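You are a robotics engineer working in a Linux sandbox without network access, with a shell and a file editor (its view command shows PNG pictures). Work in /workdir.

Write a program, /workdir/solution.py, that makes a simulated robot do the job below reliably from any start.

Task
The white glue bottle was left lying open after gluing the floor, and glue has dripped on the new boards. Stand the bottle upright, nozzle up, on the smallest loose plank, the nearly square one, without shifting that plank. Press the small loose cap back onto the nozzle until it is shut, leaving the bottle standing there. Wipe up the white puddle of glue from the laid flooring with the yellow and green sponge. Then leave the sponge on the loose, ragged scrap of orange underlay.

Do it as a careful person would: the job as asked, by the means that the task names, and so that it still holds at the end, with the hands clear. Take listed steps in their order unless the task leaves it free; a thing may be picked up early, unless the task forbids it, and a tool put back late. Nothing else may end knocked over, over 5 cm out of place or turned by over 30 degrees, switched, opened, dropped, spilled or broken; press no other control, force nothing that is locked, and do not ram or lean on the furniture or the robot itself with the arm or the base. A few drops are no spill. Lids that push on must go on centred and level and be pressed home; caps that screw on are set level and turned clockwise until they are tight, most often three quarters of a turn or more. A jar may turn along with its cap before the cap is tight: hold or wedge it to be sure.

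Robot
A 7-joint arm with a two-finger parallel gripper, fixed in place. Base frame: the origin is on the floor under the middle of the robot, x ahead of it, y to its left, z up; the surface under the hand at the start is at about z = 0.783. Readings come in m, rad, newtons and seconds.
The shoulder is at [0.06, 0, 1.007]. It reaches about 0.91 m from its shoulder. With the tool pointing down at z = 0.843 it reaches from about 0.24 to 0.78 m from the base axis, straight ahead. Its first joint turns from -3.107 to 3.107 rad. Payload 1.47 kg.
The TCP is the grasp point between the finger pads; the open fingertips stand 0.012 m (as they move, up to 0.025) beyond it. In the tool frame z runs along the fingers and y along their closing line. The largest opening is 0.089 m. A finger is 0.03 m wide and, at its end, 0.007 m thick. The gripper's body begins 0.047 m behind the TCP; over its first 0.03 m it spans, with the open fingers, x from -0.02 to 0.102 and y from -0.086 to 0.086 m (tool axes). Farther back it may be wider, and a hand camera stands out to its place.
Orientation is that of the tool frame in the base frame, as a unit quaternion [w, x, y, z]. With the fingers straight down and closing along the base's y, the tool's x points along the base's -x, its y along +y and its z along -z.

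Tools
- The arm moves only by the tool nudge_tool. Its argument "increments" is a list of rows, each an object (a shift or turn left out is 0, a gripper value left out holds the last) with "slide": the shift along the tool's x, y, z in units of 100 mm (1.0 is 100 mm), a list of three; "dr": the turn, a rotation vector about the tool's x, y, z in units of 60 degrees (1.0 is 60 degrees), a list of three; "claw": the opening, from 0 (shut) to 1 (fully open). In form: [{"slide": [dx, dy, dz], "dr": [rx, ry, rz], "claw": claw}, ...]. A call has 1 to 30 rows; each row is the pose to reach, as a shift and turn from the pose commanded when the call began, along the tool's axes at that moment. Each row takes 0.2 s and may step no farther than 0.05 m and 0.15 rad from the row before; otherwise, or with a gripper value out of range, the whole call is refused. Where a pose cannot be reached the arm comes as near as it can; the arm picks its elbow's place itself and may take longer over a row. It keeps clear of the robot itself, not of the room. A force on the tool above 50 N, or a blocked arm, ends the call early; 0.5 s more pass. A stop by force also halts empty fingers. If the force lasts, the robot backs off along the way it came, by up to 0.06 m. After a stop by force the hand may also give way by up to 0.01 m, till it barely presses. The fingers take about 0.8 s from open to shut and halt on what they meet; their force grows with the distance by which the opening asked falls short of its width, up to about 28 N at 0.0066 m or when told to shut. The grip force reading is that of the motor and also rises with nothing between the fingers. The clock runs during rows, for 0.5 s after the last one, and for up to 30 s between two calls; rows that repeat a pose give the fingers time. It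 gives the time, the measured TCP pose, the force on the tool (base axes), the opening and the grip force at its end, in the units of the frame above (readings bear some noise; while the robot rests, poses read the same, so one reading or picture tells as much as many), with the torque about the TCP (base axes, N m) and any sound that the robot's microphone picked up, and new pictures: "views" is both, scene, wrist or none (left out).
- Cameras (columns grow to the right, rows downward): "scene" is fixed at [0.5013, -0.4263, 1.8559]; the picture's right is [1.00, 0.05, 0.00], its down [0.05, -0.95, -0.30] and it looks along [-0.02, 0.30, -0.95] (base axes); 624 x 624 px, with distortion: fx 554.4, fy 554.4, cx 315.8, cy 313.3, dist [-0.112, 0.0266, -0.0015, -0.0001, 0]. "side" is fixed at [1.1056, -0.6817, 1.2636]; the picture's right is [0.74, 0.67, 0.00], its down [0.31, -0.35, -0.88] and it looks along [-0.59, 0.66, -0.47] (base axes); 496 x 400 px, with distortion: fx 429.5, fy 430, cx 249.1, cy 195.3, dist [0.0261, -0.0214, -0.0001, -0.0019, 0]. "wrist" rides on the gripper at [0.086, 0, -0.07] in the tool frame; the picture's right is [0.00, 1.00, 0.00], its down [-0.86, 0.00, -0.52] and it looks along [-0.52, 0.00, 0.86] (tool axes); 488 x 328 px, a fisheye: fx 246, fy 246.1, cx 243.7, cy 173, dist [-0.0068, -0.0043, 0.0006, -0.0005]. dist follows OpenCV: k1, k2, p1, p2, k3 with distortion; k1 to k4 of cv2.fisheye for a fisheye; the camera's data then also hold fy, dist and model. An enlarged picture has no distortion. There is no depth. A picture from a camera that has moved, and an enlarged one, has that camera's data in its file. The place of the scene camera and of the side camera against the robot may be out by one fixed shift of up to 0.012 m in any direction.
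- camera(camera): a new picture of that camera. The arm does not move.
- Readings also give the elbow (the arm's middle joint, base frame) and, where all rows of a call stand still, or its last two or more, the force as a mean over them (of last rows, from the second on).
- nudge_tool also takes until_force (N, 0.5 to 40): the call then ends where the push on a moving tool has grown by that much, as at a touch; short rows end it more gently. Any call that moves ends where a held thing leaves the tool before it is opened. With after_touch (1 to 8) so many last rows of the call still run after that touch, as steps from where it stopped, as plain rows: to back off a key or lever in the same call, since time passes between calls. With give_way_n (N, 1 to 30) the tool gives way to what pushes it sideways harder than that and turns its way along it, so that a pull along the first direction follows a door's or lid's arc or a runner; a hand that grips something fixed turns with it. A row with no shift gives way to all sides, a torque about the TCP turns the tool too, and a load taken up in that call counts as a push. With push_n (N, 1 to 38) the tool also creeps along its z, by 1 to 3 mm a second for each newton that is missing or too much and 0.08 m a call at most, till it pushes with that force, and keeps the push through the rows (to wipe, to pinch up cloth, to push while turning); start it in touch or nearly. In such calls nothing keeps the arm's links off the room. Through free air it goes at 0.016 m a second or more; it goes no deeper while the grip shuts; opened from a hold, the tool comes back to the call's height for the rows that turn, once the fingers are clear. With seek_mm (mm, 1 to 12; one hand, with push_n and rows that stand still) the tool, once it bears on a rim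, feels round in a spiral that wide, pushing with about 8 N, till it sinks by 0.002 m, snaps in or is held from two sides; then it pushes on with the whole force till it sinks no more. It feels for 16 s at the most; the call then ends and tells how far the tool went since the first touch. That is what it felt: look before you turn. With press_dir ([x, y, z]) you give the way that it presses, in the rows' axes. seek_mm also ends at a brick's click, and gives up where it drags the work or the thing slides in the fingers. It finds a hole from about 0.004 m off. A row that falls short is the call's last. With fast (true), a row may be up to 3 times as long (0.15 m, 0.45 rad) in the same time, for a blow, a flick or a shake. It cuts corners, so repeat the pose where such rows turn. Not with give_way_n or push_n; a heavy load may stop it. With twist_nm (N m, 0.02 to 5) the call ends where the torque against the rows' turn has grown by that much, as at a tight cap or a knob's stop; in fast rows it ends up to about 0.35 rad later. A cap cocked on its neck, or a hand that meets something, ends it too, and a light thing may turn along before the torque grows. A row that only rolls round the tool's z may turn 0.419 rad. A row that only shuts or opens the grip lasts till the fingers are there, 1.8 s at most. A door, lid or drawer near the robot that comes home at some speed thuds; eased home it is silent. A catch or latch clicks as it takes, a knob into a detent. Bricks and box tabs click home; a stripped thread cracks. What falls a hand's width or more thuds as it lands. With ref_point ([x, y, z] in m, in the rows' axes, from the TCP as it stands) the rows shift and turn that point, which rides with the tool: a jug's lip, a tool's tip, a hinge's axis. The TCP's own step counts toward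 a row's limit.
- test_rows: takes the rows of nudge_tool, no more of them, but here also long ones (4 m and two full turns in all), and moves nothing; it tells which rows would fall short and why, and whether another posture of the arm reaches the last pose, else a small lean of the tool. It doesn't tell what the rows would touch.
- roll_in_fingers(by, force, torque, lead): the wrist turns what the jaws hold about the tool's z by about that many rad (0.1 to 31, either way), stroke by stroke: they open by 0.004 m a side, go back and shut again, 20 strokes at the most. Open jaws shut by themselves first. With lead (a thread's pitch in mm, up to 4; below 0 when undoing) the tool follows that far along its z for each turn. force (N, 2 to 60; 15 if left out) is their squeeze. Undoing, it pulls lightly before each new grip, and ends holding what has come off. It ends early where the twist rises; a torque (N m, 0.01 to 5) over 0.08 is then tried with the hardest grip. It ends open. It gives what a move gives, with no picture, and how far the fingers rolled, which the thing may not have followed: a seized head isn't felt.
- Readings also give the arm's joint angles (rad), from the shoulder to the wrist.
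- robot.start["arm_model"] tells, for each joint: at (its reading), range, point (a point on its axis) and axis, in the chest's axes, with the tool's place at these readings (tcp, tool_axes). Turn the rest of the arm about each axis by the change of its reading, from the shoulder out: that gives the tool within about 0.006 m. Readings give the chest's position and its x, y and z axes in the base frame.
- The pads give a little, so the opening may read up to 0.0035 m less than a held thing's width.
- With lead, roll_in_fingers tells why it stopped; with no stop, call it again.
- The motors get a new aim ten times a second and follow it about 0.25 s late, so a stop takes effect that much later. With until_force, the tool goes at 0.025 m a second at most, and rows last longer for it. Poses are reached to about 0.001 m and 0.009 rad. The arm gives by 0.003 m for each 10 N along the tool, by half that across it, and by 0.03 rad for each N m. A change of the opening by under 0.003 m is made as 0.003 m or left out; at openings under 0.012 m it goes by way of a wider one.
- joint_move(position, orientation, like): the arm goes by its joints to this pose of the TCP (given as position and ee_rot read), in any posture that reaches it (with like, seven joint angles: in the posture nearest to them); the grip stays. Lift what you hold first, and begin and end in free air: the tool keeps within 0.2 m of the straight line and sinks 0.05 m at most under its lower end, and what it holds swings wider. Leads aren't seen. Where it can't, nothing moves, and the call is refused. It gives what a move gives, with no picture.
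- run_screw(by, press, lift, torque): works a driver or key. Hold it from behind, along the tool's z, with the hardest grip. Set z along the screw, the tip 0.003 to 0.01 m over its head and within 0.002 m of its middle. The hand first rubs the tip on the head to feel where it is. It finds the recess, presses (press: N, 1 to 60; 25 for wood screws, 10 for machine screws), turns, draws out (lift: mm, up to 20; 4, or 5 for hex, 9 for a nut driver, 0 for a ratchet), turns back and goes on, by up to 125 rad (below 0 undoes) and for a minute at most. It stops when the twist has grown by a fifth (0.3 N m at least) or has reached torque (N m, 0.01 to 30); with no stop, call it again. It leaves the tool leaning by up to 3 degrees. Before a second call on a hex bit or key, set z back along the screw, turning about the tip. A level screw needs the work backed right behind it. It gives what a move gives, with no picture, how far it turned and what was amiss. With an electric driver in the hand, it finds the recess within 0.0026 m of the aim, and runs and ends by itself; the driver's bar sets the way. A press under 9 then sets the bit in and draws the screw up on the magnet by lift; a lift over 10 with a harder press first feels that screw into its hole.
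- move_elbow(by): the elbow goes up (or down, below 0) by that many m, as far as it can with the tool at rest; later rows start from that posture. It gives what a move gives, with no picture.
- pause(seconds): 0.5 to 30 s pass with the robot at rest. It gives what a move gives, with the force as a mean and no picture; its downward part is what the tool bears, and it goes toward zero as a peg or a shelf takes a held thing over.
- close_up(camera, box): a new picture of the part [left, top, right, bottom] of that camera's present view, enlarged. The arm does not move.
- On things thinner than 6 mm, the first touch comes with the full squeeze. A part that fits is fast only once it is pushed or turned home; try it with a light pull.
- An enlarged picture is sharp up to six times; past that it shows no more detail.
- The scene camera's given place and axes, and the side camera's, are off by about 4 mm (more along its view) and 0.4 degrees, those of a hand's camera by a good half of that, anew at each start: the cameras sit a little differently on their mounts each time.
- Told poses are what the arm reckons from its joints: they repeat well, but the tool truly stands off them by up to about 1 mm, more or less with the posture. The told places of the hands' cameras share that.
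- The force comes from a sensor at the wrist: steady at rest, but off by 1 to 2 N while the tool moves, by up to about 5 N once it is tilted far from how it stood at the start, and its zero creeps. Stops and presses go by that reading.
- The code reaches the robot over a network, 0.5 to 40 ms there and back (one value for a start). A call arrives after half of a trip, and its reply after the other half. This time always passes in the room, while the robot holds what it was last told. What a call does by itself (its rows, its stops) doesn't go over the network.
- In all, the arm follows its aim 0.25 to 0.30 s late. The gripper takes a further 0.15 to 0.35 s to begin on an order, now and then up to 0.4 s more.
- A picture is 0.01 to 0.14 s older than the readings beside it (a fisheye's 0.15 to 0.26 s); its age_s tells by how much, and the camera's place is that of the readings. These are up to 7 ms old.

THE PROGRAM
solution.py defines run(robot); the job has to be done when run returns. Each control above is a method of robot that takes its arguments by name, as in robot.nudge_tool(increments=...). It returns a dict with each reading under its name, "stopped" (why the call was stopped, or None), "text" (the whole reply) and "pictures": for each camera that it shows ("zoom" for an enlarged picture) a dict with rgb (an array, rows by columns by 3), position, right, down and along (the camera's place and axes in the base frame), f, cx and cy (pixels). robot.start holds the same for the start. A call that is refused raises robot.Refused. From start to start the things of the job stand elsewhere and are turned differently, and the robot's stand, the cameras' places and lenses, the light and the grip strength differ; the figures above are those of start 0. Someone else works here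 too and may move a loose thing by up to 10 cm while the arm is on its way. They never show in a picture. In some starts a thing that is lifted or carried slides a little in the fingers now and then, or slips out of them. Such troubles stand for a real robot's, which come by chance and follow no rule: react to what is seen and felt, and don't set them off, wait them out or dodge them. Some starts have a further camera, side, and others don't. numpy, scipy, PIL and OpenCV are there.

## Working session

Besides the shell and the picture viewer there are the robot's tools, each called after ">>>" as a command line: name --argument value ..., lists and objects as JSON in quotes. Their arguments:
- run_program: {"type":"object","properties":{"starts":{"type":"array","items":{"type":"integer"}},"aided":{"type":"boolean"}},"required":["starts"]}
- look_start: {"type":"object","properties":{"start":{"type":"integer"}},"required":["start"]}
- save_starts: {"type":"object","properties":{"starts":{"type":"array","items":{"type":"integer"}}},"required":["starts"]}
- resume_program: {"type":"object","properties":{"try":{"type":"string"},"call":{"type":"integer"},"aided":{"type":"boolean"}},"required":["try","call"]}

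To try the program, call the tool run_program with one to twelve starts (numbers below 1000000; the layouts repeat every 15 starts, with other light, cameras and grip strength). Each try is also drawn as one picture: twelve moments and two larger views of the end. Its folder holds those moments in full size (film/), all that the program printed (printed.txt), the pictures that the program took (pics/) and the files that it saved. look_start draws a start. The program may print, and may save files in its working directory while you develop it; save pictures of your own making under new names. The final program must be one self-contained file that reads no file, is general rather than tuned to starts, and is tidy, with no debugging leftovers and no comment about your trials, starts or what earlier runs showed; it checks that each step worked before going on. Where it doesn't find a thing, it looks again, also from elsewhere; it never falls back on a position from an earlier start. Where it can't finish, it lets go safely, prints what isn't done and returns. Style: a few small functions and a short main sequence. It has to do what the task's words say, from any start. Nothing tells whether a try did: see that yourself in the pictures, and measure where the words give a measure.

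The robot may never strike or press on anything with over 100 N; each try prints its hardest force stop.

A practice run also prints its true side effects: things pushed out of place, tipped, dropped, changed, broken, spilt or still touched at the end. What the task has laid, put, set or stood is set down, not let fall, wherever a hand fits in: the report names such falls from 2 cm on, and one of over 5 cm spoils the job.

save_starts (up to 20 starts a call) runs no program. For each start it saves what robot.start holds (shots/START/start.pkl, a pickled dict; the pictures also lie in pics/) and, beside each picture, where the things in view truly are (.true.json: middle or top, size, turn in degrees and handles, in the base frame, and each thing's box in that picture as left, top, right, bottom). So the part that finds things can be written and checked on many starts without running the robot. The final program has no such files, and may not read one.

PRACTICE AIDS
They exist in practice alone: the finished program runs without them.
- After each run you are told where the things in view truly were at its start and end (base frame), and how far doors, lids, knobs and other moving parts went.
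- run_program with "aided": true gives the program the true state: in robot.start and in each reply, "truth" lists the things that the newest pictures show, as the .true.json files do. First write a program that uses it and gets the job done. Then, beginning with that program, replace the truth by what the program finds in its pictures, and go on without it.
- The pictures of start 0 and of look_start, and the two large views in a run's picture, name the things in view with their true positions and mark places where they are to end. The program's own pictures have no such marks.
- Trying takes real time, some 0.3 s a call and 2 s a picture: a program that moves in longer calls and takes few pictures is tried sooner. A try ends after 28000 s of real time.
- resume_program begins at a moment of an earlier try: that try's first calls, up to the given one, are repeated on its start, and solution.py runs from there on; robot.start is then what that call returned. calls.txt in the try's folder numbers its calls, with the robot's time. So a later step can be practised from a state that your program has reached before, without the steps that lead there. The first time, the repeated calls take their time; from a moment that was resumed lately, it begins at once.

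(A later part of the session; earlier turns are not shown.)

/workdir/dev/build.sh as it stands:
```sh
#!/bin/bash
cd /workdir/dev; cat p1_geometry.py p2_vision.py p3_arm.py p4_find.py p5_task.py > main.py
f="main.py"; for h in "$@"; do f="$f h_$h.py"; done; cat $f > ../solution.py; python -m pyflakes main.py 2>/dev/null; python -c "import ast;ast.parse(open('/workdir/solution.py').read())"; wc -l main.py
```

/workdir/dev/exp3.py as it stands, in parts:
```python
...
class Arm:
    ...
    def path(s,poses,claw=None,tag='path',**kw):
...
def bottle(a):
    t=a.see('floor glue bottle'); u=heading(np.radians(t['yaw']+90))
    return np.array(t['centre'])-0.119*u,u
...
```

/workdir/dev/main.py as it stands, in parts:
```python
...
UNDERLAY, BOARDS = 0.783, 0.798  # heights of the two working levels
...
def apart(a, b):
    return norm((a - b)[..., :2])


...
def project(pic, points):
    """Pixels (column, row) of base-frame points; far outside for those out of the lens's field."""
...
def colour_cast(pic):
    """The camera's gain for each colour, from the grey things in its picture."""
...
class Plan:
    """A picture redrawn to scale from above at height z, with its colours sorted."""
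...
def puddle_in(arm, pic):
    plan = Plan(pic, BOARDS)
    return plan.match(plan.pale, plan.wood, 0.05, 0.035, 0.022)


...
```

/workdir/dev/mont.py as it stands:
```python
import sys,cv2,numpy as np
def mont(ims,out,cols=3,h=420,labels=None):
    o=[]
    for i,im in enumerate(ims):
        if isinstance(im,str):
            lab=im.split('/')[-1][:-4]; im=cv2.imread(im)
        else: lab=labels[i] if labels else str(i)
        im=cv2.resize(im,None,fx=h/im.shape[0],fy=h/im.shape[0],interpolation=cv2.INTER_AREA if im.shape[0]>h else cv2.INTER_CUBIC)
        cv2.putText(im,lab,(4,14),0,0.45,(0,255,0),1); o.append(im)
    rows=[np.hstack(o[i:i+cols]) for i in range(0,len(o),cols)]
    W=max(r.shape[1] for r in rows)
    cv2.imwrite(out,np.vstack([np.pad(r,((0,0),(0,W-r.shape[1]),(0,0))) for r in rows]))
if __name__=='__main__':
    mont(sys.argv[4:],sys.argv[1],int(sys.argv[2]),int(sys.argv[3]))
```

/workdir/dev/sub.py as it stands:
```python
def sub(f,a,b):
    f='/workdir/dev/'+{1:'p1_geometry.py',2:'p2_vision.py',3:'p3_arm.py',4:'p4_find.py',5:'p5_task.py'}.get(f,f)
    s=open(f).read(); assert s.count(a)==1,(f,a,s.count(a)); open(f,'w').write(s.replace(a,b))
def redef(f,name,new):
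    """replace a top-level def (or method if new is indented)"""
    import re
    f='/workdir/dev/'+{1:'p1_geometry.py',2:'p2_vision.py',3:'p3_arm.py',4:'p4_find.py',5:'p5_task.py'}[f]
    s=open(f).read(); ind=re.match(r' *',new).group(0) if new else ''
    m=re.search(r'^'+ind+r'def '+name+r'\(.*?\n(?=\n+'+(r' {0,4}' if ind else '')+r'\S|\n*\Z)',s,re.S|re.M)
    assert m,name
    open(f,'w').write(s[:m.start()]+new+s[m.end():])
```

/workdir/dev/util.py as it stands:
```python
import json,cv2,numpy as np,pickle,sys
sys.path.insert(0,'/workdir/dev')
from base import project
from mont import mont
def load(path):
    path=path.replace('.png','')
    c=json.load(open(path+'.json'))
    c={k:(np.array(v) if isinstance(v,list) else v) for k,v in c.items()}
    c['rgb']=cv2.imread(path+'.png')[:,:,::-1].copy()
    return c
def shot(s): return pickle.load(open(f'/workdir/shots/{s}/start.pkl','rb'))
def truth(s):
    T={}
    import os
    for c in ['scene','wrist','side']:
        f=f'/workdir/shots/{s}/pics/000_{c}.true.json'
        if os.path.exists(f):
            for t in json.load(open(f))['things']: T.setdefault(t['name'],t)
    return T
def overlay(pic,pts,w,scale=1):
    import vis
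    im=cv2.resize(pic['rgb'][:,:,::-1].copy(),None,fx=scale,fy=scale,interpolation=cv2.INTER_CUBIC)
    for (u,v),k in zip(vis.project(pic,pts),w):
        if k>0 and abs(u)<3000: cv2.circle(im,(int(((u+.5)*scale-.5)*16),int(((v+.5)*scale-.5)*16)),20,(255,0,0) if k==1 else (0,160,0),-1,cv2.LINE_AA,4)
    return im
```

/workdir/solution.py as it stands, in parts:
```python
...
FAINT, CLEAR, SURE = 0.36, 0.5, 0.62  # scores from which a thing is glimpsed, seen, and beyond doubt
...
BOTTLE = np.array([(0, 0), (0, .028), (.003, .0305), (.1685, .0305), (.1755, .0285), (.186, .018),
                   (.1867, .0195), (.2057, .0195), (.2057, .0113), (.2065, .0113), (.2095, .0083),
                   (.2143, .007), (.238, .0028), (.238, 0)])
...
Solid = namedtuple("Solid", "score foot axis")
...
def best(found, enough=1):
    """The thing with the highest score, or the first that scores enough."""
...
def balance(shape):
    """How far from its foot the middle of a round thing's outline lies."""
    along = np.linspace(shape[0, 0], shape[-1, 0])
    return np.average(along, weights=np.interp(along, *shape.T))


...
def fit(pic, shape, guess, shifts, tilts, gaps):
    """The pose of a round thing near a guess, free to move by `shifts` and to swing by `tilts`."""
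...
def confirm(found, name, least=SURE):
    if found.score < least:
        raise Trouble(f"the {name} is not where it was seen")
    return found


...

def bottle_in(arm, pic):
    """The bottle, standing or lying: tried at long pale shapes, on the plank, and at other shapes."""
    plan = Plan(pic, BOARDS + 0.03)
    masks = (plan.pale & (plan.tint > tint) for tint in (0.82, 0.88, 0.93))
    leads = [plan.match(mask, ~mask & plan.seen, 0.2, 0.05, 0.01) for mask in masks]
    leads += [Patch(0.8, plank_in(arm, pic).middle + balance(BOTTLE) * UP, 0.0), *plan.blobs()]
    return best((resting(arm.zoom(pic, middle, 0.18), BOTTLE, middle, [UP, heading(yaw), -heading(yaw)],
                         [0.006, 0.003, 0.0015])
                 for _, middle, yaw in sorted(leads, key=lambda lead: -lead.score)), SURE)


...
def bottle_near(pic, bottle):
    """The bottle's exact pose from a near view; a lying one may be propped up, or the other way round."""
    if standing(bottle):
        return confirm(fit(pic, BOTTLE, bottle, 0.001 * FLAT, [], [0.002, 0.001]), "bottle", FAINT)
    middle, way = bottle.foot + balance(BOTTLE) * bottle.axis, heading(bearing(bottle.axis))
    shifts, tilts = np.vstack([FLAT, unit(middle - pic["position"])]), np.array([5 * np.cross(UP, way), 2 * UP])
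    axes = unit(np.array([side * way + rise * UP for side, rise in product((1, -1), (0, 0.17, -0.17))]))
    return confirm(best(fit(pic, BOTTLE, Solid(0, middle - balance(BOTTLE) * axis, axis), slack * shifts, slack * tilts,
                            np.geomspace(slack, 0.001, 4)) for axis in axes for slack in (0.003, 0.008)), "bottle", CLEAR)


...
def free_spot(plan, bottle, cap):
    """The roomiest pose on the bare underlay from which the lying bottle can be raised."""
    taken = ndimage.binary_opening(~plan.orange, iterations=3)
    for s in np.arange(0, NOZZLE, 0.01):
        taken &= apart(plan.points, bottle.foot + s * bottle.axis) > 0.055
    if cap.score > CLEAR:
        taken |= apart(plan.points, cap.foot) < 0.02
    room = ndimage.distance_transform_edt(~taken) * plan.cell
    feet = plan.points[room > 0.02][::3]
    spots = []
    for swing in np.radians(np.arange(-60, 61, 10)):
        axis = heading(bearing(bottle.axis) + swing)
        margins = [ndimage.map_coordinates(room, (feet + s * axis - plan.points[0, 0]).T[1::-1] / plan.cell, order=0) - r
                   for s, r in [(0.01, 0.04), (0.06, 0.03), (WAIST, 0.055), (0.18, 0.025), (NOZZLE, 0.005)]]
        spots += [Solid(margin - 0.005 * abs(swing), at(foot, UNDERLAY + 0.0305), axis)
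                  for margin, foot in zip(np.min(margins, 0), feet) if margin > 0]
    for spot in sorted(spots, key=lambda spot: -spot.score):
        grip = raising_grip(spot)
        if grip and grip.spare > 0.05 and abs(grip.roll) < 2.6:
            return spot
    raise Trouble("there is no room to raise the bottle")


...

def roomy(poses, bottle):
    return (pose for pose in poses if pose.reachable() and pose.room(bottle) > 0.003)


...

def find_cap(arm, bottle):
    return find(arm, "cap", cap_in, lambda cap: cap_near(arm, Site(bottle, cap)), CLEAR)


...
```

```bash
cd /workdir/dev; python - <<'E'
from sub import *
sub(4,'''    return confirm(best(fit(pic, BOTTLE, Solid(0, middle - balance(BOTTLE) * axis, axis), slack * shifts, slack * tilts,
                            np.geomspace(slack, 0.001, 4)) for axis in axes for slack in (0.003, 0.008)), "bottle", CLEAR)
''','''    guesses = (Solid(0, middle - balance(BOTTLE) * axis, axis) for axis in axes)
    return confirm(best(fit(pic, BOTTLE, guess, slack * shifts, slack * tilts, np.geomspace(slack, 0.001, 4))
                        for guess in guesses for slack in (0.003, 0.008)), "bottle", CLEAR)
''')
sub(4,'''0.7)



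def bottle_in(''','''0.7)


def bottle_in(''')
sub(5,'''        margins = [ndimage.map_coordinates(room, (feet + s * axis - plan.points[0, 0]).T[1::-1] / plan.cell, order=0) - r
''','''        margins = [ndimage.map_coordinates(room, (cells + s * axis / plan.cell).T[1::-1], order=0) - r
''')
sub(5,'''    spots = []
    for swing in np.radians''','''    cells, spots = (feet - plan.points[0, 0]) / plan.cell, []
    for swing in np.radians''')
sub(5,'''def roomy(poses, bottle):
''','''def roomy(poses, bottle):
    """The poses that the arm reaches without touching the standing bottle."""
''')
sub(5,'''def find_cap(arm, bottle):
''','''def find_cap(arm, bottle):
    """The loose cap and its surroundings, wherever on the work it is."""
''')
E
./build.sh; awk 'length>120' ../solution.py; python -m pycodestyle --max-line-length=120 ../solution.py 2>&1 | head
```

```text
1079 main.py
python3.13: No module named pycodestyle
```

>>> run_program --starts '[1000,1001,1002,1003,1004,1005,1006,1007,1008,1009,1010,1011]' --aided false

```text
start 1000: the program ran to its end; ended at 525 s after 303 calls; force stops 0; side effects: none; picture: runs/036_start1000/film.png
truly, at the start (base frame, m): floor glue bottle middle [0.7, 0.128, 0.813], turned -73.0 degrees; short plank middle [0.328, 0.087, 0.79], turned 0.0 degrees; sponge middle [0.251, -0.057, 0.814]; underlay scrap middle [0.621, -0.417, 0.799], turned 175.0 degrees
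truly, at the end (base frame, m): floor glue bottle middle [0.331, 0.083, 0.917], turned -158.0 degrees; short plank middle [0.328, 0.087, 0.79], turned 0.0 degrees; sponge middle [0.638, -0.42, 0.817]; underlay scrap middle [0.621, -0.416, 0.799], turned 175.0 degrees; nozzle cap middle [0.331, 0.083, 1.028], turned -66.0 degrees
The job is done.

start 1001: the program ran to its end; ended at 430 s after 265 calls; force stops 0; side effects: none; picture: runs/036_start1001/film.png
truly, at the start (base frame, m): floor glue bottle middle [0.7, 0.078, 0.813], turned -73.0 degrees; short plank middle [0.328, 0.037, 0.79], turned 0.0 degrees; sponge middle [0.337, -0.115, 0.814]; underlay scrap middle [0.57, -0.579, 0.799], turned -101.0 degrees; nozzle cap middle [0.53, -0.1, 0.796], turned -90.0 degrees
truly, at the end (base frame, m): floor glue bottle middle [0.332, 0.036, 0.917], turned 23.0 degrees; short plank middle [0.328, 0.037, 0.79], turned 0.0 degrees; sponge middle [0.575, -0.568, 0.817]; underlay scrap middle [0.57, -0.579, 0.799], turned -101.0 degrees; nozzle cap middle [0.332, 0.036, 1.028], turned -67.0 degrees
The job is done.

start 1002: the program ran to its end; ended at 604 s after 389 calls; force stops 0; side effects: none; picture: runs/036_start1002/film.png
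truly, at the start (base frame, m): floor glue bottle middle [0.75, 0.078, 0.813], turned -73.0 degrees; short plank middle [0.378, 0.037, 0.79], turned 0.0 degrees; sponge middle [0.335, -0.092, 0.814]; underlay scrap middle [0.607, -0.456, 0.799], turned -6.0 degrees; nozzle cap middle [0.58, -0.1, 0.796], turned -90.0 degrees
truly, at the end (base frame, m): floor glue bottle middle [0.378, 0.04, 0.917], turned 21.0 degrees; short plank middle [0.378, 0.037, 0.79], turned 0.0 degrees; sponge middle [0.594, -0.456, 0.817]; underlay scrap middle [0.607, -0.456, 0.799], turned -6.0 degrees; nozzle cap middle [0.378, 0.04, 1.028], turned -61.0 degrees
Looking again: the fingers lost their hold
The job is done.

start 1003: the program ran to its end; ended at 424 s after 260 calls; force stops 0; side effects: none; picture: runs/036_start1003/film.png
truly, at the start (base frame, m): floor glue bottle middle [0.75, 0.078, 0.813], turned -73.0 degrees; short plank middle [0.378, 0.037, 0.79], turned 0.0 degrees; sponge middle [0.38, -0.146, 0.814]; underlay scrap middle [0.663, -0.438, 0.799], turned 173.0 degrees; nozzle cap middle [0.58, -0.1, 0.796], turned -90.0 degrees
truly, at the end (base frame, m): floor glue bottle middle [0.381, 0.042, 0.917], turned 22.0 degrees; short plank middle [0.378, 0.038, 0.79], turned 0.0 degrees; sponge middle [0.681, -0.441, 0.817]; underlay scrap middle [0.663, -0.438, 0.799], turned 173.0 degrees; nozzle cap middle [0.381, 0.042, 1.028], turned -72.0 degrees
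The job is done.

start 1004: the program ran to its end; ended at 436 s after 265 calls; force stops 0; side effects: none; picture: runs/036_start1004/film.png
truly, at the start (base frame, m): floor glue bottle middle [0.8, 0.078, 0.813], turned -73.0 degrees; short plank middle [0.428, 0.037, 0.79], turned 0.0 degrees; sponge middle [0.342, -0.304, 0.814]; underlay scrap middle [0.667, -0.448, 0.799], turned 9.0 degrees; nozzle cap middle [0.63, -0.1, 0.796], turned -90.0 degrees
truly, at the end (base frame, m): floor glue bottle middle [0.431, 0.037, 0.917], turned 21.0 degrees; short plank middle [0.428, 0.037, 0.79], turned 0.0 degrees; sponge middle [0.652, -0.449, 0.817]; underlay scrap middle [0.667, -0.449, 0.799], turned 9.0 degrees; nozzle cap middle [0.431, 0.037, 1.028], turned -73.0 degrees
The job is done.

start 1005: the program ran to its end; ended at 423 s after 270 calls; force stops 0; side effects: none; picture: runs/036_start1005/film.png
truly, at the start (base frame, m): floor glue bottle middle [0.7, 0.178, 0.813], turned -73.0 degrees; short plank middle [0.328, 0.137, 0.79], turned 0.0 degrees; sponge middle [0.258, -0.026, 0.814]; underlay scrap middle [0.645, -0.337, 0.799], turned -2.0 degrees; nozzle cap middle [0.53, 0.0, 0.796], turned -90.0 degrees
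truly, at the end (base frame, m): floor glue bottle middle [0.331, 0.14, 0.917], turned -150.0 degrees; short plank middle [0.328, 0.137, 0.79], turned 0.0 degrees; sponge middle [0.632, -0.34, 0.817]; underlay scrap middle [0.645, -0.337, 0.799], turned -2.0 degrees; nozzle cap middle [0.331, 0.14, 1.028], turned -63.0 degrees
The job is done.

start 1006: the program ran to its end; ended at 442 s after 271 calls; force stops 0; side effects: none; picture: runs/036_start1006/film.png
truly, at the start (base frame, m): floor glue bottle middle [0.75, 0.178, 0.813], turned -73.0 degrees; short plank middle [0.378, 0.137, 0.79], turned 0.0 degrees; sponge middle [0.383, -0.022, 0.814]; underlay scrap middle [0.605, -0.461, 0.799], turned 61.0 degrees; nozzle cap middle [0.58, 0.0, 0.796], turned -90.0 degrees
truly, at the end (base frame, m): floor glue bottle middle [0.381, 0.138, 0.917], turned -153.0 degrees; short plank middle [0.378, 0.137, 0.79], turned 0.0 degrees; sponge middle [0.602, -0.475, 0.817]; underlay scrap middle [0.606, -0.461, 0.799], turned 61.0 degrees; nozzle cap middle [0.381, 0.138, 1.028], turned -67.0 degrees
The job is done.

start 1007: the program ran to its end; ended at 434 s after 268 calls; force stops 0; side effects: none; picture: runs/036_start1007/film.png
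truly, at the start (base frame, m): floor glue bottle middle [0.75, 0.128, 0.813], turned -73.0 degrees; short plank middle [0.378, 0.087, 0.79], turned 0.0 degrees; sponge middle [0.403, -0.135, 0.814]; underlay scrap middle [0.706, -0.488, 0.799], turned -46.0 degrees; nozzle cap middle [0.58, -0.05, 0.796], turned -90.0 degrees
truly, at the end (base frame, m): floor glue bottle middle [0.381, 0.088, 0.917], turned -143.0 degrees; short plank middle [0.378, 0.087, 0.79], turned 0.0 degrees; sponge middle [0.701, -0.479, 0.817]; underlay scrap middle [0.706, -0.488, 0.799], turned -46.0 degrees; nozzle cap middle [0.381, 0.088, 1.028], turned -69.0 degrees
Looking again: the fingers lost their hold
The job is done.

start 1008: the program ran to its end; ended at 484 s after 308 calls; force stops 0; side effects: none; picture: runs/036_start1008/film.png
truly, at the start (base frame, m): floor glue bottle middle [0.7, 0.128, 0.813], turned -73.0 degrees; short plank middle [0.328, 0.087, 0.79], turned 0.0 degrees; sponge middle [0.347, -0.067, 0.814]; underlay scrap middle [0.559, -0.489, 0.799], turned -107.0 degrees; nozzle cap middle [0.53, -0.05, 0.796], turned -90.0 degrees
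truly, at the end (base frame, m): floor glue bottle middle [0.33, 0.086, 0.917], turned -159.0 degrees; short plank middle [0.328, 0.087, 0.79], turned 0.0 degrees; sponge middle [0.564, -0.473, 0.817]; underlay scrap middle [0.559, -0.489, 0.799], turned -107.0 degrees; nozzle cap middle [0.33, 0.086, 1.028], turned -89.0 degrees
Looking again: the fingers lost their hold
The job is done.

start 1009: the program ran to its end; ended at 440 s after 272 calls; force stops 0; side effects: none; picture: runs/036_start1009/film.png
truly, at the start (base frame, m): floor glue bottle middle [0.75, 0.178, 0.813], turned -73.0 degrees; short plank middle [0.378, 0.137, 0.79], turned 0.0 degrees; sponge middle [0.332, -0.01, 0.814]; underlay scrap middle [0.704, -0.385, 0.799], turned -25.0 degrees; full plank middle [0.705, 0.392, 0.82], turned -82.0 degrees; full plank middle [0.701, 0.383, 0.805], turned -83.0 degrees; full plank middle [0.697, 0.374, 0.79], turned -84.0 degrees
truly, at the end (base frame, m): floor glue bottle middle [0.382, 0.138, 0.917], turned -153.0 degrees; short plank middle [0.378, 0.137, 0.79], turned 0.0 degrees; sponge middle [0.696, -0.382, 0.817]; underlay scrap middle [0.704, -0.385, 0.799], turned -25.0 degrees; nozzle cap middle [0.382, 0.138, 1.028], turned -67.0 degrees
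The job is done.

start 1010: the program ran to its end; ended at 404 s after 256 calls; force stops 0; side effects: none; picture: runs/036_start1010/film.png
truly, at the start (base frame, m): floor glue bottle middle [0.7, 0.278, 0.813], turned -73.0 degrees; short plank middle [0.328, 0.237, 0.79], turned 0.0 degrees; sponge middle [0.274, 0.077, 0.814]; underlay scrap middle [0.641, -0.357, 0.799], turned -130.0 degrees; nozzle cap middle [0.53, 0.1, 0.796], turned -90.0 degrees
truly, at the end (base frame, m): floor glue bottle middle [0.33, 0.238, 0.917], turned -135.0 degrees; short plank middle [0.328, 0.237, 0.79], turned 0.0 degrees; sponge middle [0.651, -0.345, 0.817]; underlay scrap middle [0.641, -0.357, 0.799], turned -129.0 degrees; nozzle cap middle [0.33, 0.238, 1.028], turned -62.0 degrees
The job is done.

start 1011: the program ran to its end; ended at 457 s after 274 calls; force stops 0; side effects: none; picture: runs/036_start1011/film.png
truly, at the start (base frame, m): floor glue bottle middle [0.75, 0.328, 0.813], turned -73.0 degrees; short plank middle [0.378, 0.287, 0.79], turned 0.0 degrees; sponge middle [0.314, 0.132, 0.814]; underlay scrap middle [0.768, -0.265, 0.799], turned -32.0 degrees; nozzle cap middle [0.58, 0.15, 0.796], turned -90.0 degrees
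truly, at the end (base frame, m): floor glue bottle middle [0.379, 0.293, 0.917], turned -134.0 degrees; short plank middle [0.378, 0.287, 0.79], turned 0.0 degrees; sponge middle [0.761, -0.257, 0.817]; underlay scrap middle [0.768, -0.265, 0.799], turned -32.0 degrees; nozzle cap middle [0.379, 0.293, 1.028], turned -69.0 degrees
The job is done.
```

```bash
cd /workdir; cat dev/t_end.py; python dev/t_end.py 036; ls runs/036_start1002 runs/036_start1002/film; for s in 1002 1007 1008; do echo == $s; grep -n -i -E "left the tool|thud|fell|fall" runs/036_start$s/calls.txt | cut -c1-260 | head; done; head -5 runs/036_start1002/calls.txt | cut -c1-200
```

```text
# mosaics of the floor round the puddle after the last wipe (from the wrist looks), works with or without the log
import sys,time,glob,re; sys.path.insert(0,'/workdir/dev')
from util import load as _load,shot,truth,overlay,mont
exec(open('/workdir/dev/main.py').read())
ims=[];labs=[];num=lambda f:int(f.split('/')[-1].split('_')[0])
def load(f):
    p=_load(f); p['cast']=colour_cast(p) if 'scene' in f else np.ones(3,np.float32); return p
for d in sorted(glob.glob(f'/workdir/runs/{sys.argv[1]}*')):
    S=sorted(glob.glob(d+'/pics/*_scene.png'),key=num)
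    c=puddle_in(None,load(S[1])).middle
    W=[load(f) for f in sorted(glob.glob(d+'/pics/*_wrist.png'),key=num)]
    W=[w for w in W if abs(w['position'][2]-BOARDS-.37)<.004 and apart(w['position'],c)<.17]
    if len(W)<3: print('no wipe',d); continue
    out=np.zeros((320,320,3),np.uint8); bestv=np.full((320,320),9.)
    for w in W[-3:]:
        p=Plan(w,BOARDS,c[:2],0.16,0.001); uv=project(w,p.points)[:320,:320]
        rgb=cv2.remap(w['rgb'],uv,None,cv2.INTER_LINEAR); v=abs(uv[...,1]-60)/100; v[(uv[...,1]<1)|(uv[...,1]>112)]=9
        out[v<bestv]=rgb[v<bestv]; bestv=np.minimum(v,bestv)
    ims.append(out[::-1,:,::-1].copy()); labs.append(d[-3:]+f' {len(W)//3}')
mont(ims,'/workdir/pics/m.png',6,210,labs)
runs/036_start1002:
calls.txt
film
film.png
pics
printed.txt
solution.py

runs/036_start1002/film:
00_0s.png
01_40s.png
02_71s.png
03_123s.png
04_173s.png
05_227s.png
06_321s.png
07_379s.png
08_405s.png
09_507s.png
10_564s.png
11_604s.png
== 1002
== 1007
== 1008
1 1.2 s nudge_tool
2 2.0 s nudge_tool
3 5.9 s joint_move
4 6.7 s nudge_tool
5 6.7 s camera
```

View /workdir/runs/036_start1002/film.png

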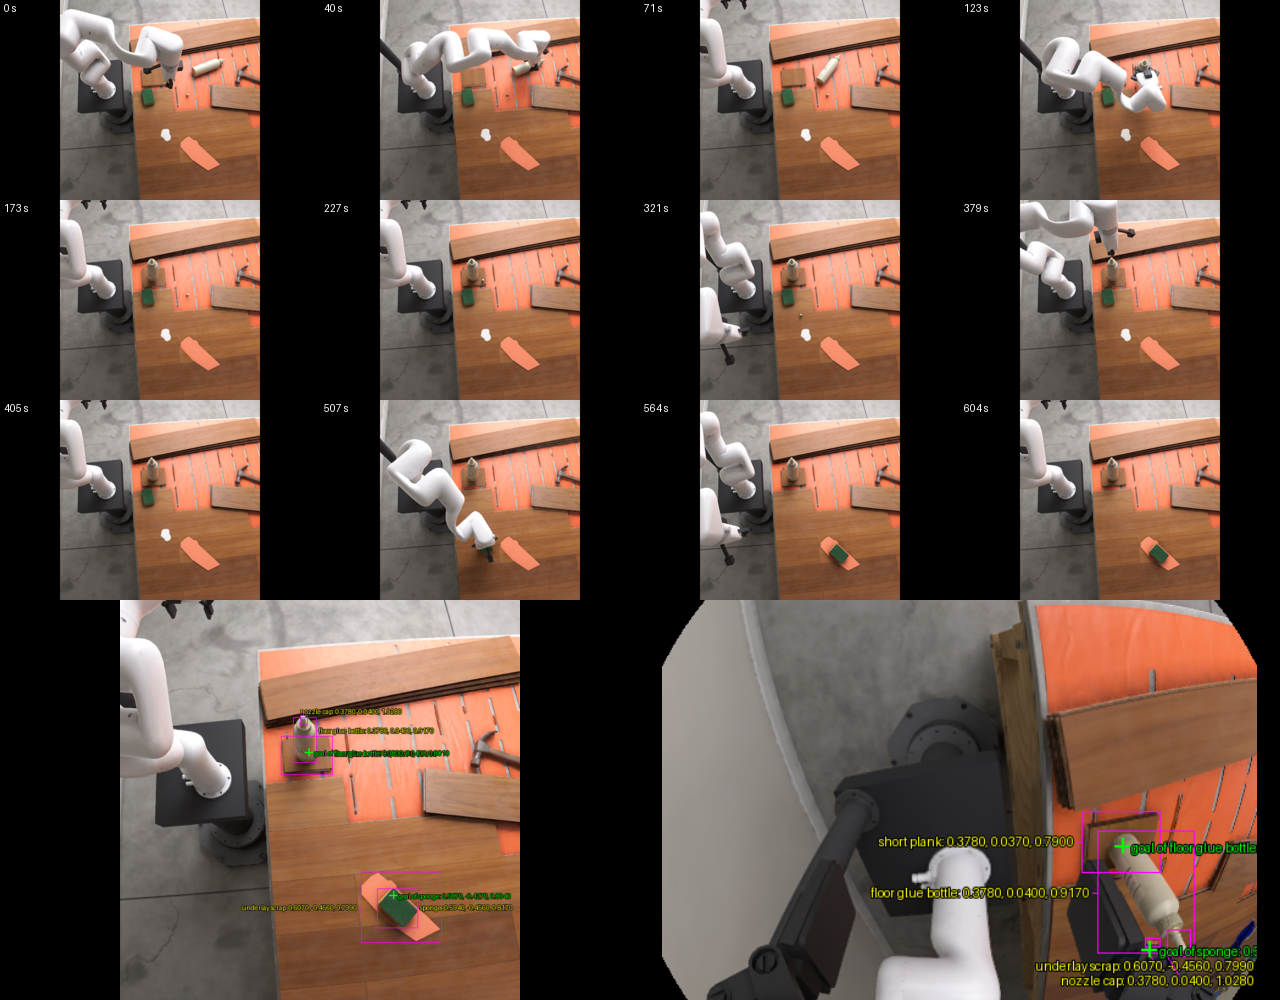

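View /workdir/pics/m.png

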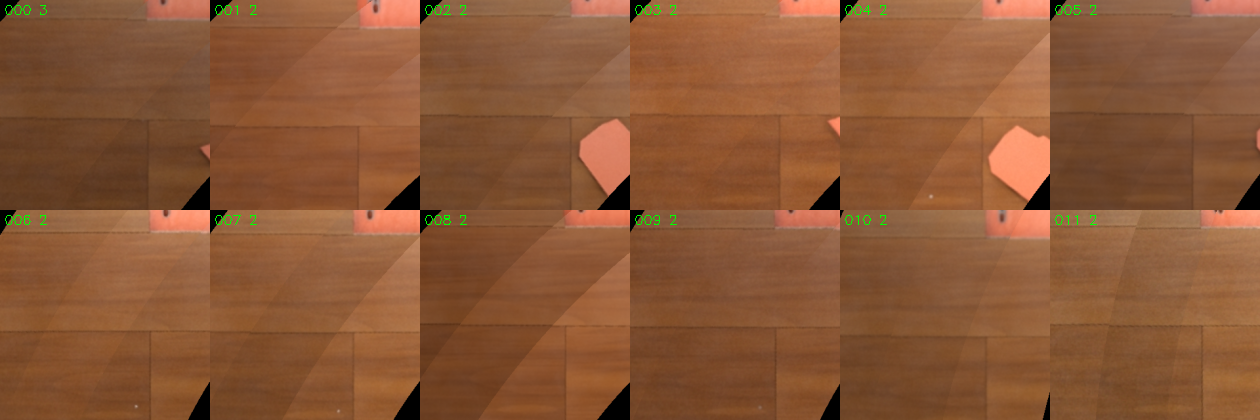

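View /workdir/runs/036_start1007/film.png

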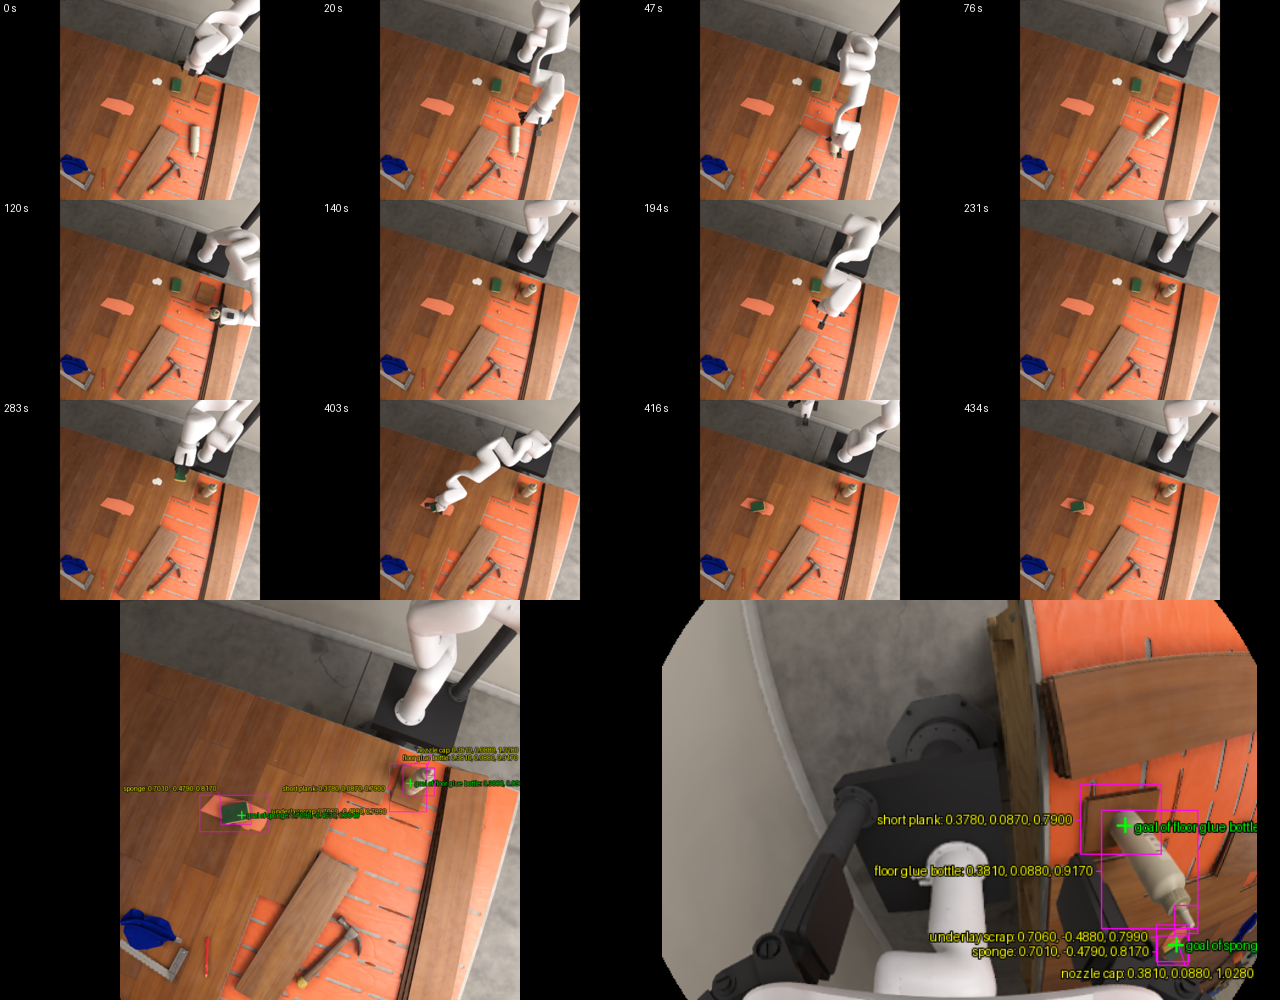

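View /workdir/runs/036_start1008/film.png

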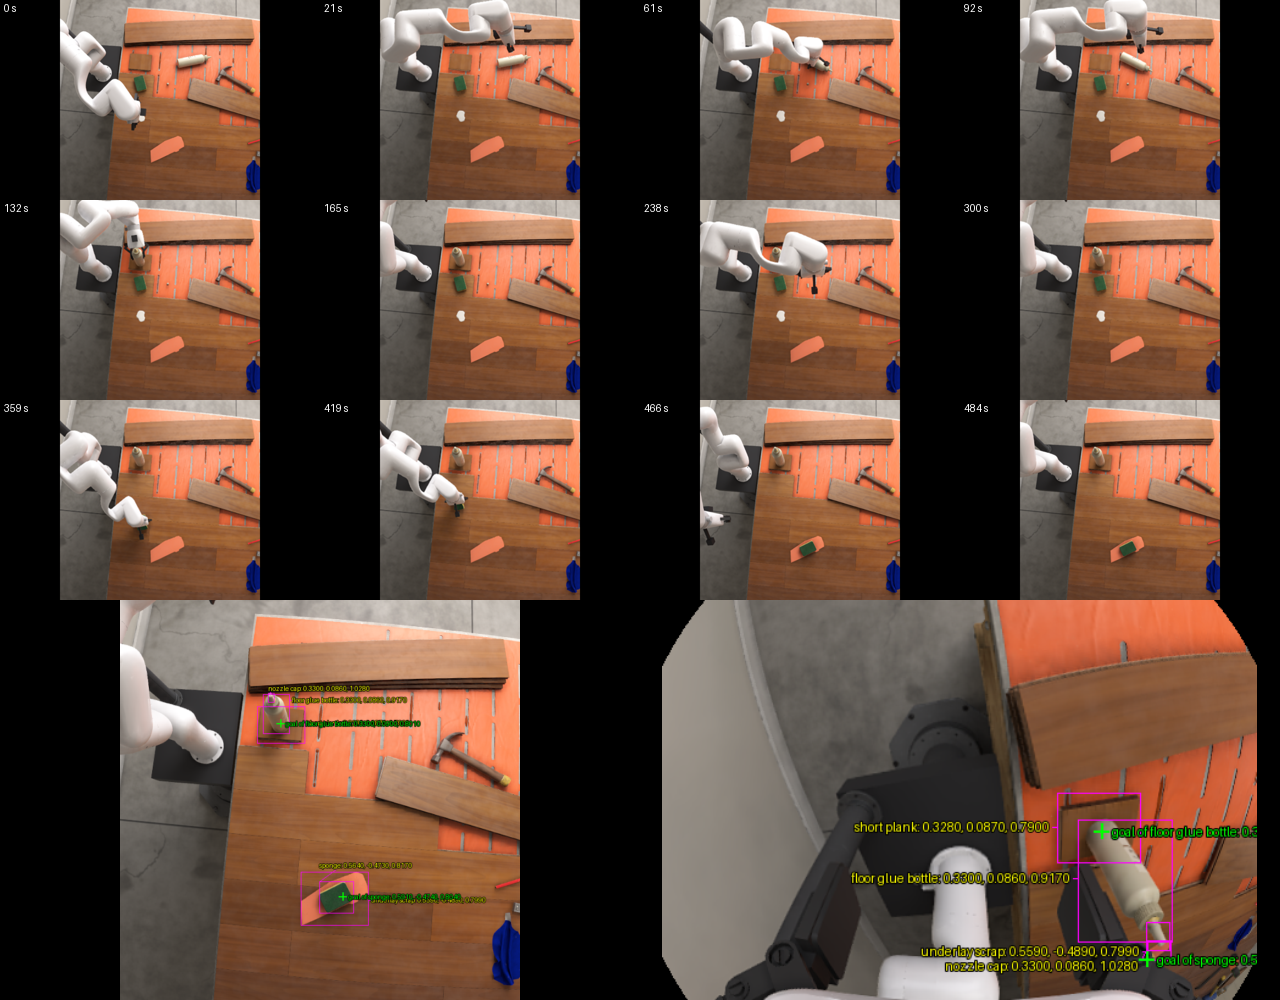

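```bash
cd /workdir; for s in 1007 1008 1003; do echo == $s; cat runs/036_start$s/printed.txt; awk '{printf "%s:%s%s ", $1, $2, substr($4,1,1)} END {print ""}' runs/036_start$s/calls.txt | fold -w 220; done; ls runs/036_start1007/pics | grep png | tr '\n' ' '
```

```text
== 1007
Looking again: the fingers lost their hold
The job is done.
1:1.0n 2:1.8n 3:5.6j 4:6.3n 5:6.4c 6:7.9c 7:9.1c 8:13.7c 9:15.2n 10:16.0n 11:18.6j 12:20.4n 13:20.4c 14:26.6n 15:28.6n 16:29.7j 17:30.8n 18:30.8c 19:31.0c 20:34.2n 21:35.2n 22:36.3j 23:37.1n 24:39.8n 25:39.8c 26:46.8n 27
:47.6n 28:50.6n 29:52.5n 30:53.9n 31:56.8n 32:60.0n 33:61.6n 34:62.4n 35:64.3n 36:65.1n 37:65.9n 38:67.8j 39:68.6n 40:68.6c 41:69.7c 42:74.0c 43:75.6n 44:76.4n 45:78.5j 46:79.6n 47:79.7c 48:86.5n 49:87.7n 50:89.7j 51:90.
7n 52:90.7c 53:92.4n 54:93.3n 55:97.0j 56:98.5n 57:101.1n 58:101.1c 59:107.5n 60:108.3n 61:111.2n 62:113.1n 63:114.5n 64:119.3n 65:119.3c 66:120.2n 67:120.3c 68:122.7n 69:122.7c 70:123.6n 71:127.1n 72:128.5n 73:129.8n 74
:130.6n 75:132.6n 76:136.2n 77:138.3j 78:139.1n 79:139.1c 80:140.2c 81:144.7c 82:145.4c 83:146.3c 84:147.2c 85:147.9c 86:148.8c 87:149.7c 88:151.3n 89:152.0n 90:154.0j 91:155.0n 92:155.0c 93:155.3c 94:155.4c 95:155.7c 96
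:155.8c 97:156.8n 98:157.8n 99:159.8j 100:160.5n 101:160.6c 102:160.7c 103:163.6c 104:166.2c 105:168.9c 106:172.0c 107:174.8c 108:177.8c 109:180.8c 110:183.4c 111:186.2c 112:189.7n 113:190.5n 114:193.6j 115:195.2n 116:19
7.6n 117:197.6c 118:197.7c 119:201.2n 120:202.8n 121:204.9n 122:206.1n 123:207.5n 124:210.2n 125:210.2c 126:210.2c 127:213.2n 128:214.2n 129:215.0n 130:215.0c 131:215.0c 132:215.3c 133:215.3c 134:216.6n 135:217.9n 136:22
0.1n 137:222.2n 138:223.8n 139:225.2n 140:227.0n 141:227.7n 142:228.5n 143:230.7j 144:231.5n 145:231.5c 146:232.6c 147:236.8c 148:237.4c 149:238.1c 150:238.9c 151:239.5c 152:240.3c 153:241.0c 154:242.6n 155:243.4n 156:24
5.5j 157:246.4n 158:246.5c 159:246.8c 160:246.9c 161:247.1c 162:247.2c 163:248.2n 164:249.1n 165:251.1j 166:251.8n 167:251.9c 168:253.6c 169:255.2n 170:256.0n 171:259.0j 172:261.1n 173:261.2c 174:263.1n 175:265.2n 176:26
7.1j 177:268.9n 178:270.9n 179:270.9c 180:273.3n 181:274.3n 182:275.1n 183:277.7n 184:279.2n 185:280.8n 186:283.2n 187:285.9n 188:285.9c 189:287.4n 190:287.4c 191:288.8n 192:288.8c 193:291.6n 194:294.0n 195:295.6n 196:30
0.4n 197:305.4n 198:310.1n 199:311.3n 200:312.2n 201:313.0n 202:314.7n 203:319.4n 204:324.4n 205:329.0n 206:330.1n 207:331.1n 208:331.9n 209:333.5n 210:338.3n 211:343.3n 212:348.0n 213:349.2n 214:350.2n 215:350.9n 216:35
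2.6n 217:357.4n 218:362.4n 219:366.9n 220:368.1n 221:369.1n 222:369.8n 223:371.5n 224:376.1n 225:381.1n 226:385.8n 227:387.0n 228:387.9n 229:390.7n 230:390.7c 231:392.1n 232:392.1c 233:393.7n 234:393.7c 235:395.4n 236:39
5.5c 237:398.6n 238:403.2n 239:405.3n 240:406.9n 241:407.6n 242:409.6n 243:412.1n 244:414.8j 245:415.5n 246:415.6c 247:416.4c 248:419.5c 249:420.0c 250:420.6c 251:421.0c 252:421.5c 253:422.1c 254:423.6n 255:424.4n 256:42
7.0j 257:427.9n 258:427.9c 259:428.3c 260:428.3c 261:428.5c 262:428.6c 263:429.5n 264:430.4n 265:432.4j 266:433.2n 267:433.2c 268:434.5c 
== 1008
Looking again: the fingers lost their hold
The job is done.
1:1.2n 2:2.0n 3:5.5j 4:6.3n 5:6.4c 6:7.9c 7:9.0c 8:13.3c 9:14.8n 10:15.6n 11:18.9j 12:21.1n 13:21.2c 14:27.2n 15:28.6n 16:30.1j 17:31.0n 18:31.1c 19:31.3c 20:34.9n 21:35.9n 22:38.2j 23:39.0n 24:41.4n 25:41.4c 26:48.5n 27
:49.3n 28:52.3n 29:54.3n 30:55.6n 31:58.6n 32:61.4n 33:62.8n 34:64.2n 35:65.0n 36:67.2n 37:68.0n 38:69.9j 39:70.7n 40:70.8c 41:72.0c 42:76.9c 43:77.8c 44:78.5c 45:79.1c 46:79.8c 47:80.5c 48:82.1n 49:82.9n 50:85.0j 51:86.
0n 52:86.0c 53:92.0n 54:93.0n 55:94.7j 56:95.7n 57:95.7c 58:97.8n 59:98.8n 60:102.5j 61:104.1n 62:106.5n 63:106.5c 64:112.7n 65:113.5n 66:116.4n 67:118.4n 68:119.8n 69:124.6n 70:124.6c 71:125.6n 72:125.6c 73:127.8n 74:12
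7.8c 75:128.8n 76:132.3n 77:133.7n 78:135.1n 79:135.9n 80:137.7n 81:141.1n 82:143.2j 83:144.0n 84:144.1c 85:145.3c 86:150.0c 87:150.7c 88:151.5c 89:152.3c 90:153.1c 91:153.9c 92:155.5n 93:156.3n 94:158.2j 95:159.2n 96:15
9.3c 97:159.7c 98:159.8c 99:160.0c 100:160.1c 101:161.2n 102:162.2n 103:164.1j 104:164.9n 105:164.9c 106:165.1c 107:168.1c 108:170.9c 109:174.3n 110:175.1n 111:178.3j 112:179.1n 113:181.5n 114:181.6c 115:181.6c 116:185.2
n 117:187.6n 118:189.8n 119:191.0n 120:192.4n 121:194.1n 122:195.5n 123:196.9n 124:198.7n 125:199.4n 126:200.2n 127:201.0n 128:203.4j 129:204.2n 130:204.2c 131:205.3c 132:209.9c 133:210.7c 134:211.4c 135:212.3c 136:213.1
c 137:213.9c 138:215.6n 139:216.4n 140:219.0j 141:220.0n 142:220.0c 143:220.4c 144:220.5c 145:220.8c 146:220.8c 147:221.8n 148:222.8n 149:224.8j 150:225.6n 151:225.6c 152:225.7c 153:228.5c 154:232.1n 155:232.8n 156:236.1
j 157:237.7n 158:239.9n 159:239.9c 160:240.0c 161:243.5n 162:245.1n 163:247.3n 164:248.5n 165:249.9n 166:252.5n 167:252.5c 168:252.5c 169:257.3n 170:258.9n 171:260.5n 172:260.5c 173:260.6c 174:260.8c 175:260.8c 176:262.8
n 177:265.2n 178:267.4n 179:269.6n 180:270.8n 181:272.2n 182:274.0n 183:275.4n 184:279.8n 185:282.5j 186:283.3n 187:283.4c 188:284.2c 189:287.9c 190:288.5c 191:289.0c 192:289.7c 193:290.2c 194:290.8c 195:292.2n 196:293.0
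n 197:294.9j 198:295.9n 199:295.9c 200:296.2c 201:296.3c 202:296.5c 203:296.6c 204:297.6n 205:298.5n 206:300.4j 207:301.2n 208:301.3c 209:302.9c 210:304.6n 211:305.4n 212:309.4j 213:312.0n 214:312.0c 215:313.7n 216:315.7
n 217:317.6j 218:318.6n 219:320.4n 220:320.4c 221:323.1n 222:324.1n 223:324.9n 224:327.5n 225:329.0n 226:330.6n 227:333.0n 228:334.8n 229:334.9c 230:336.4n 231:336.4c 232:338.0n 233:338.1c 234:340.1n 235:342.5n 236:344.2
n 237:349.0n 238:353.8n 239:358.6n 240:359.8n 241:360.8n 242:361.6n 243:363.3n 244:368.1n 245:373.1n 246:377.9n 247:379.1n 248:380.1n 249:380.9n 250:382.6n 251:387.1n 252:392.1n 253:396.9n 254:398.1n 255:399.1n 256:399.9
n 257:401.5n 258:406.3n 259:411.3n 260:416.1n 261:417.3n 262:418.3n 263:419.1n 264:420.8n 265:425.6n 266:430.4n 267:435.1n 268:436.3n 269:437.3n 270:439.9n 271:439.9c 272:442.2n 273:442.2c 274:443.8n 275:443.8c 276:446.3
n 277:446.3c 278:450.0n 279:454.2n 280:455.8n 281:457.3n 282:458.0n 283:460.4n 284:461.4n 285:463.9j 286:464.7n 287:464.7c 288:465.5c 289:468.8c 290:469.3c 291:469.9c 292:470.4c 293:470.9c 294:472.3n 295:473.1n 296:475.8
j 297:476.7n 298:476.8c 299:477.1c 300:477.2c 301:477.4c 302:477.4c 303:478.4n 304:479.4n 305:481.5j 306:482.3n 307:482.3c 308:484.0c 
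== 1003
The job is done.
1:1.0n 2:1.8n 3:5.3j 4:6.1n 5:6.1c 6:7.5c 7:8.6c 8:12.8c 9:14.4n 10:15.2n 11:17.7j 12:19.3n 13:19.3c 14:26.1n 15:27.7n 16:29.0j 17:29.9n 18:30.0c 19:30.2c 20:33.7n 21:34.7n 22:36.0j 23:36.8n 24:39.2n 25:39.2c 26:45.9n 27
:46.7n 28:49.7n 29:51.6n 30:53.0n 31:54.8n 32:57.5n 33:58.9n 34:60.3n 35:61.0n 36:63.4n 37:64.2n 38:66.6j 39:67.4n 40:67.4c 41:68.6c 42:73.3c 43:74.8n 44:75.6n 45:77.8j 46:79.0n 47:79.0c 48:85.3n 49:86.3n 50:88.1j 51:89.
1n 52:89.1c 53:91.1n 54:92.1n 55:95.8j 56:97.4n 57:100.0n 58:100.0c 59:107.1n 60:107.9n 61:110.8n 62:113.2n 63:114.5n 64:119.5n 65:119.5c 66:120.5n 67:120.5c 68:122.9n 69:122.9c 70:123.9n 71:127.3n 72:128.5n 73:129.9n 74
:130.7n 75:132.5n 76:135.9n 77:138.1j 78:138.9n 79:138.9c 80:139.9c 81:143.9c 82:144.5c 83:145.1c 84:145.8c 85:146.5c 86:147.3c 87:148.8n 88:149.6n 89:152.2j 90:153.2n 91:153.2c 92:153.6c 93:153.7c 94:153.9c 95:154.0c 96
:155.1n 97:156.1n 98:158.4j 99:159.2n 100:159.2c 101:159.3c 102:162.1c 103:165.2c 104:168.1c 105:171.1c 106:174.6n 107:175.4n 108:178.0j 109:178.8n 110:181.2n 111:181.2c 112:181.3c 113:184.7n 114:186.5n 115:188.7n 116:18
9.8n 117:191.2n 118:194.0n 119:194.0c 120:194.0c 121:197.0n 122:198.0n 123:198.8n 124:198.8c 125:198.8c 126:199.1c 127:199.2c 128:200.4n 129:201.8n 130:204.0n 131:206.2n 132:207.8n 133:209.2n 134:210.8n 135:211.6n 136:21
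2.3n 137:214.8j 138:215.6n 139:215.6c 140:216.8c 141:221.6c 142:222.3c 143:223.1c 144:223.9c 145:224.7c 146:225.6c 147:227.2n 148:228.0n 149:230.3j 150:231.3n 151:231.3c 152:231.7c 153:231.8c 154:232.1c 155:232.2c 156:23
3.2n 157:234.2n 158:236.5j 159:237.2n 160:237.3c 161:239.3c 162:241.4n 163:242.2n 164:246.0j 165:248.8n 166:248.8c 167:251.0n 168:253.0n 169:254.9j 170:256.3n 171:258.2n 172:258.3c 173:261.0n 174:262.0n 175:262.8n 176:26
5.4n 177:267.1n 178:268.8n 179:271.1n 180:272.7n 181:272.7c 182:275.0n 183:275.0c 184:276.4n 185:276.5c 186:278.8n 187:281.3n 188:283.0n 189:287.8n 190:292.6n 191:297.4n 192:298.6n 193:299.6n 194:300.4n 195:302.1n 196:30
6.9n 197:311.9n 198:316.7n 199:317.8n 200:318.8n 201:319.6n 202:321.3n 203:326.1n 204:331.1n 205:335.9n 206:337.1n 207:338.9n 208:340.5n 209:342.2n 210:346.9n 211:351.9n 212:356.7n 213:357.9n 214:358.9n 215:359.7n 216:36
1.4n 217:366.1n 218:370.9n 219:375.7n 220:376.9n 221:377.9n 222:380.5n 223:380.5c 224:382.1n 225:382.1c 226:383.7n 227:383.7c 228:385.5n 229:385.6c 230:388.8n 231:393.2n 232:395.6n 233:397.1n 234:397.9n 235:400.1n 236:40
1.4n 237:403.5j 238:404.3n 239:404.3c 240:405.2c 241:408.4c 242:408.9c 243:409.4c 244:410.1c 245:410.7c 246:412.1n 247:412.9n 248:415.4j 249:416.4n 250:416.4c 251:416.7c 252:416.7c 253:416.9c 254:416.9c 255:417.9n 256:41
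8.9n 257:421.2j 258:422.0n 259:422.0c 260:423.6c 
000_scene.png 000_side.png 000_wrist.png 006_scene.png 007_scene.png 008_scene.png 009_zoom.png 016_wrist.png 022_wrist.png 023_zoom.png 031_wrist.png 050_scene.png 051_scene.png 052_zoom.png 058_wrist.png 064_wrist.png 072_wrist.png 081_wrist.png 083_scene.png 085_wrist.png 097_scene.png 098_scene.png 099_zoom.png 100_zoom.png 101_zoom.png 102_zoom.png 103_zoom.png 105_zoom.png 106_zoom.png 111_wrist.png 112_wrist.png 113_zoom.png 114_wrist.png 116_zoom.png 121_scene.png 122_zoom.png 123_zoom.png 124_zoom.png 125_zoom.png 126_zoom.png 128_zoom.png 129_zoom.png 130_zoom.png 131_zoom.png 133_zoom.png 140_wrist.png 141_zoom.png 149_wrist.png 150_zoom.png 154_wrist.png 155_zoom.png 156_wrist.png 157_zoom.png 171_scene.png 172_scene.png 173_zoom.png 174_zoom.png 175_zoom.png 176_zoom.png 177_zoom.png 178_zoom.png 179_zoom.png 185_wrist.png 186_wrist.png 187_zoom.png 188_wrist.png 189_zoom.png 194_scene.png 195_scene.png 200_wrist.png 207_wrist.png 217_wrist.png 219_wrist.png 221_wrist.png 264_wrist.png 266_wrist.png 268_wrist.png 270_wrist.png 281_scene.png 282_scene.png 283_zoom.png 284_zoom.png 285_zoom.png 286_zoom.png 287_zoom.png 288_zoom.png 293_wrist.png 294_wrist.png 295_zoom.png 296_wrist.png 297_zoom.png 302_scene.png 303_scene.png 
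```

```bash
cd /workdir; cat > dev/t_be.py <<'E'
# floor round the puddle before and after wiping
import sys,glob; sys.path.insert(0,'/workdir/dev')
from util import load as _load,mont
exec(open('/workdir/dev/main.py').read())
ims=[];labs=[];num=lambda f:int(f.split('/')[-1].split('_')[0])
def load(f):
    p=_load(f); p['cast']=colour_cast(p) if 'scene' in f else np.ones(3,np.float32); return p
for d in sys.argv[1:]:
    d='/workdir/runs/'+d
    S=sorted(glob.glob(d+'/pics/*_scene.png'),key=num)
    c=puddle_in(None,load(S[1])).middle
    W=[load(f) for f in sorted(glob.glob(d+'/pics/*_wrist.png'),key=num)]
    W=[w for w in W if abs(w['position'][2]-BOARDS-.37)<.004 and apart(w['position'],c)<.17]
    for tag,ws in (('before',W[:3]),('after',W[-3:])):
        out=np.zeros((400,400,3),np.uint8); bestv=np.full((400,400),9.)
        for w in ws:
            p=Plan(w,BOARDS,c[:2],0.2,0.001); uv=project(w,p.points)[:400,:400]
            rgb=cv2.remap(w['rgb'],uv,None,cv2.INTER_LINEAR); v=abs(uv[...,1]-60)/100; v[(uv[...,1]<1)|(uv[...,1]>112)]=9
            out[v<bestv]=rgb[v<bestv]; bestv=np.minimum(v,bestv)
        ims.append(out[::-1,:,::-1].copy()); labs.append(d[-4:]+' '+tag)
mont(ims,'/workdir/pics/m.png',4,320,labs)
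E
python dev/t_be.py 036_start1004 036_start1006 036_start1007 036_start1009
```

```text
(no output)
```

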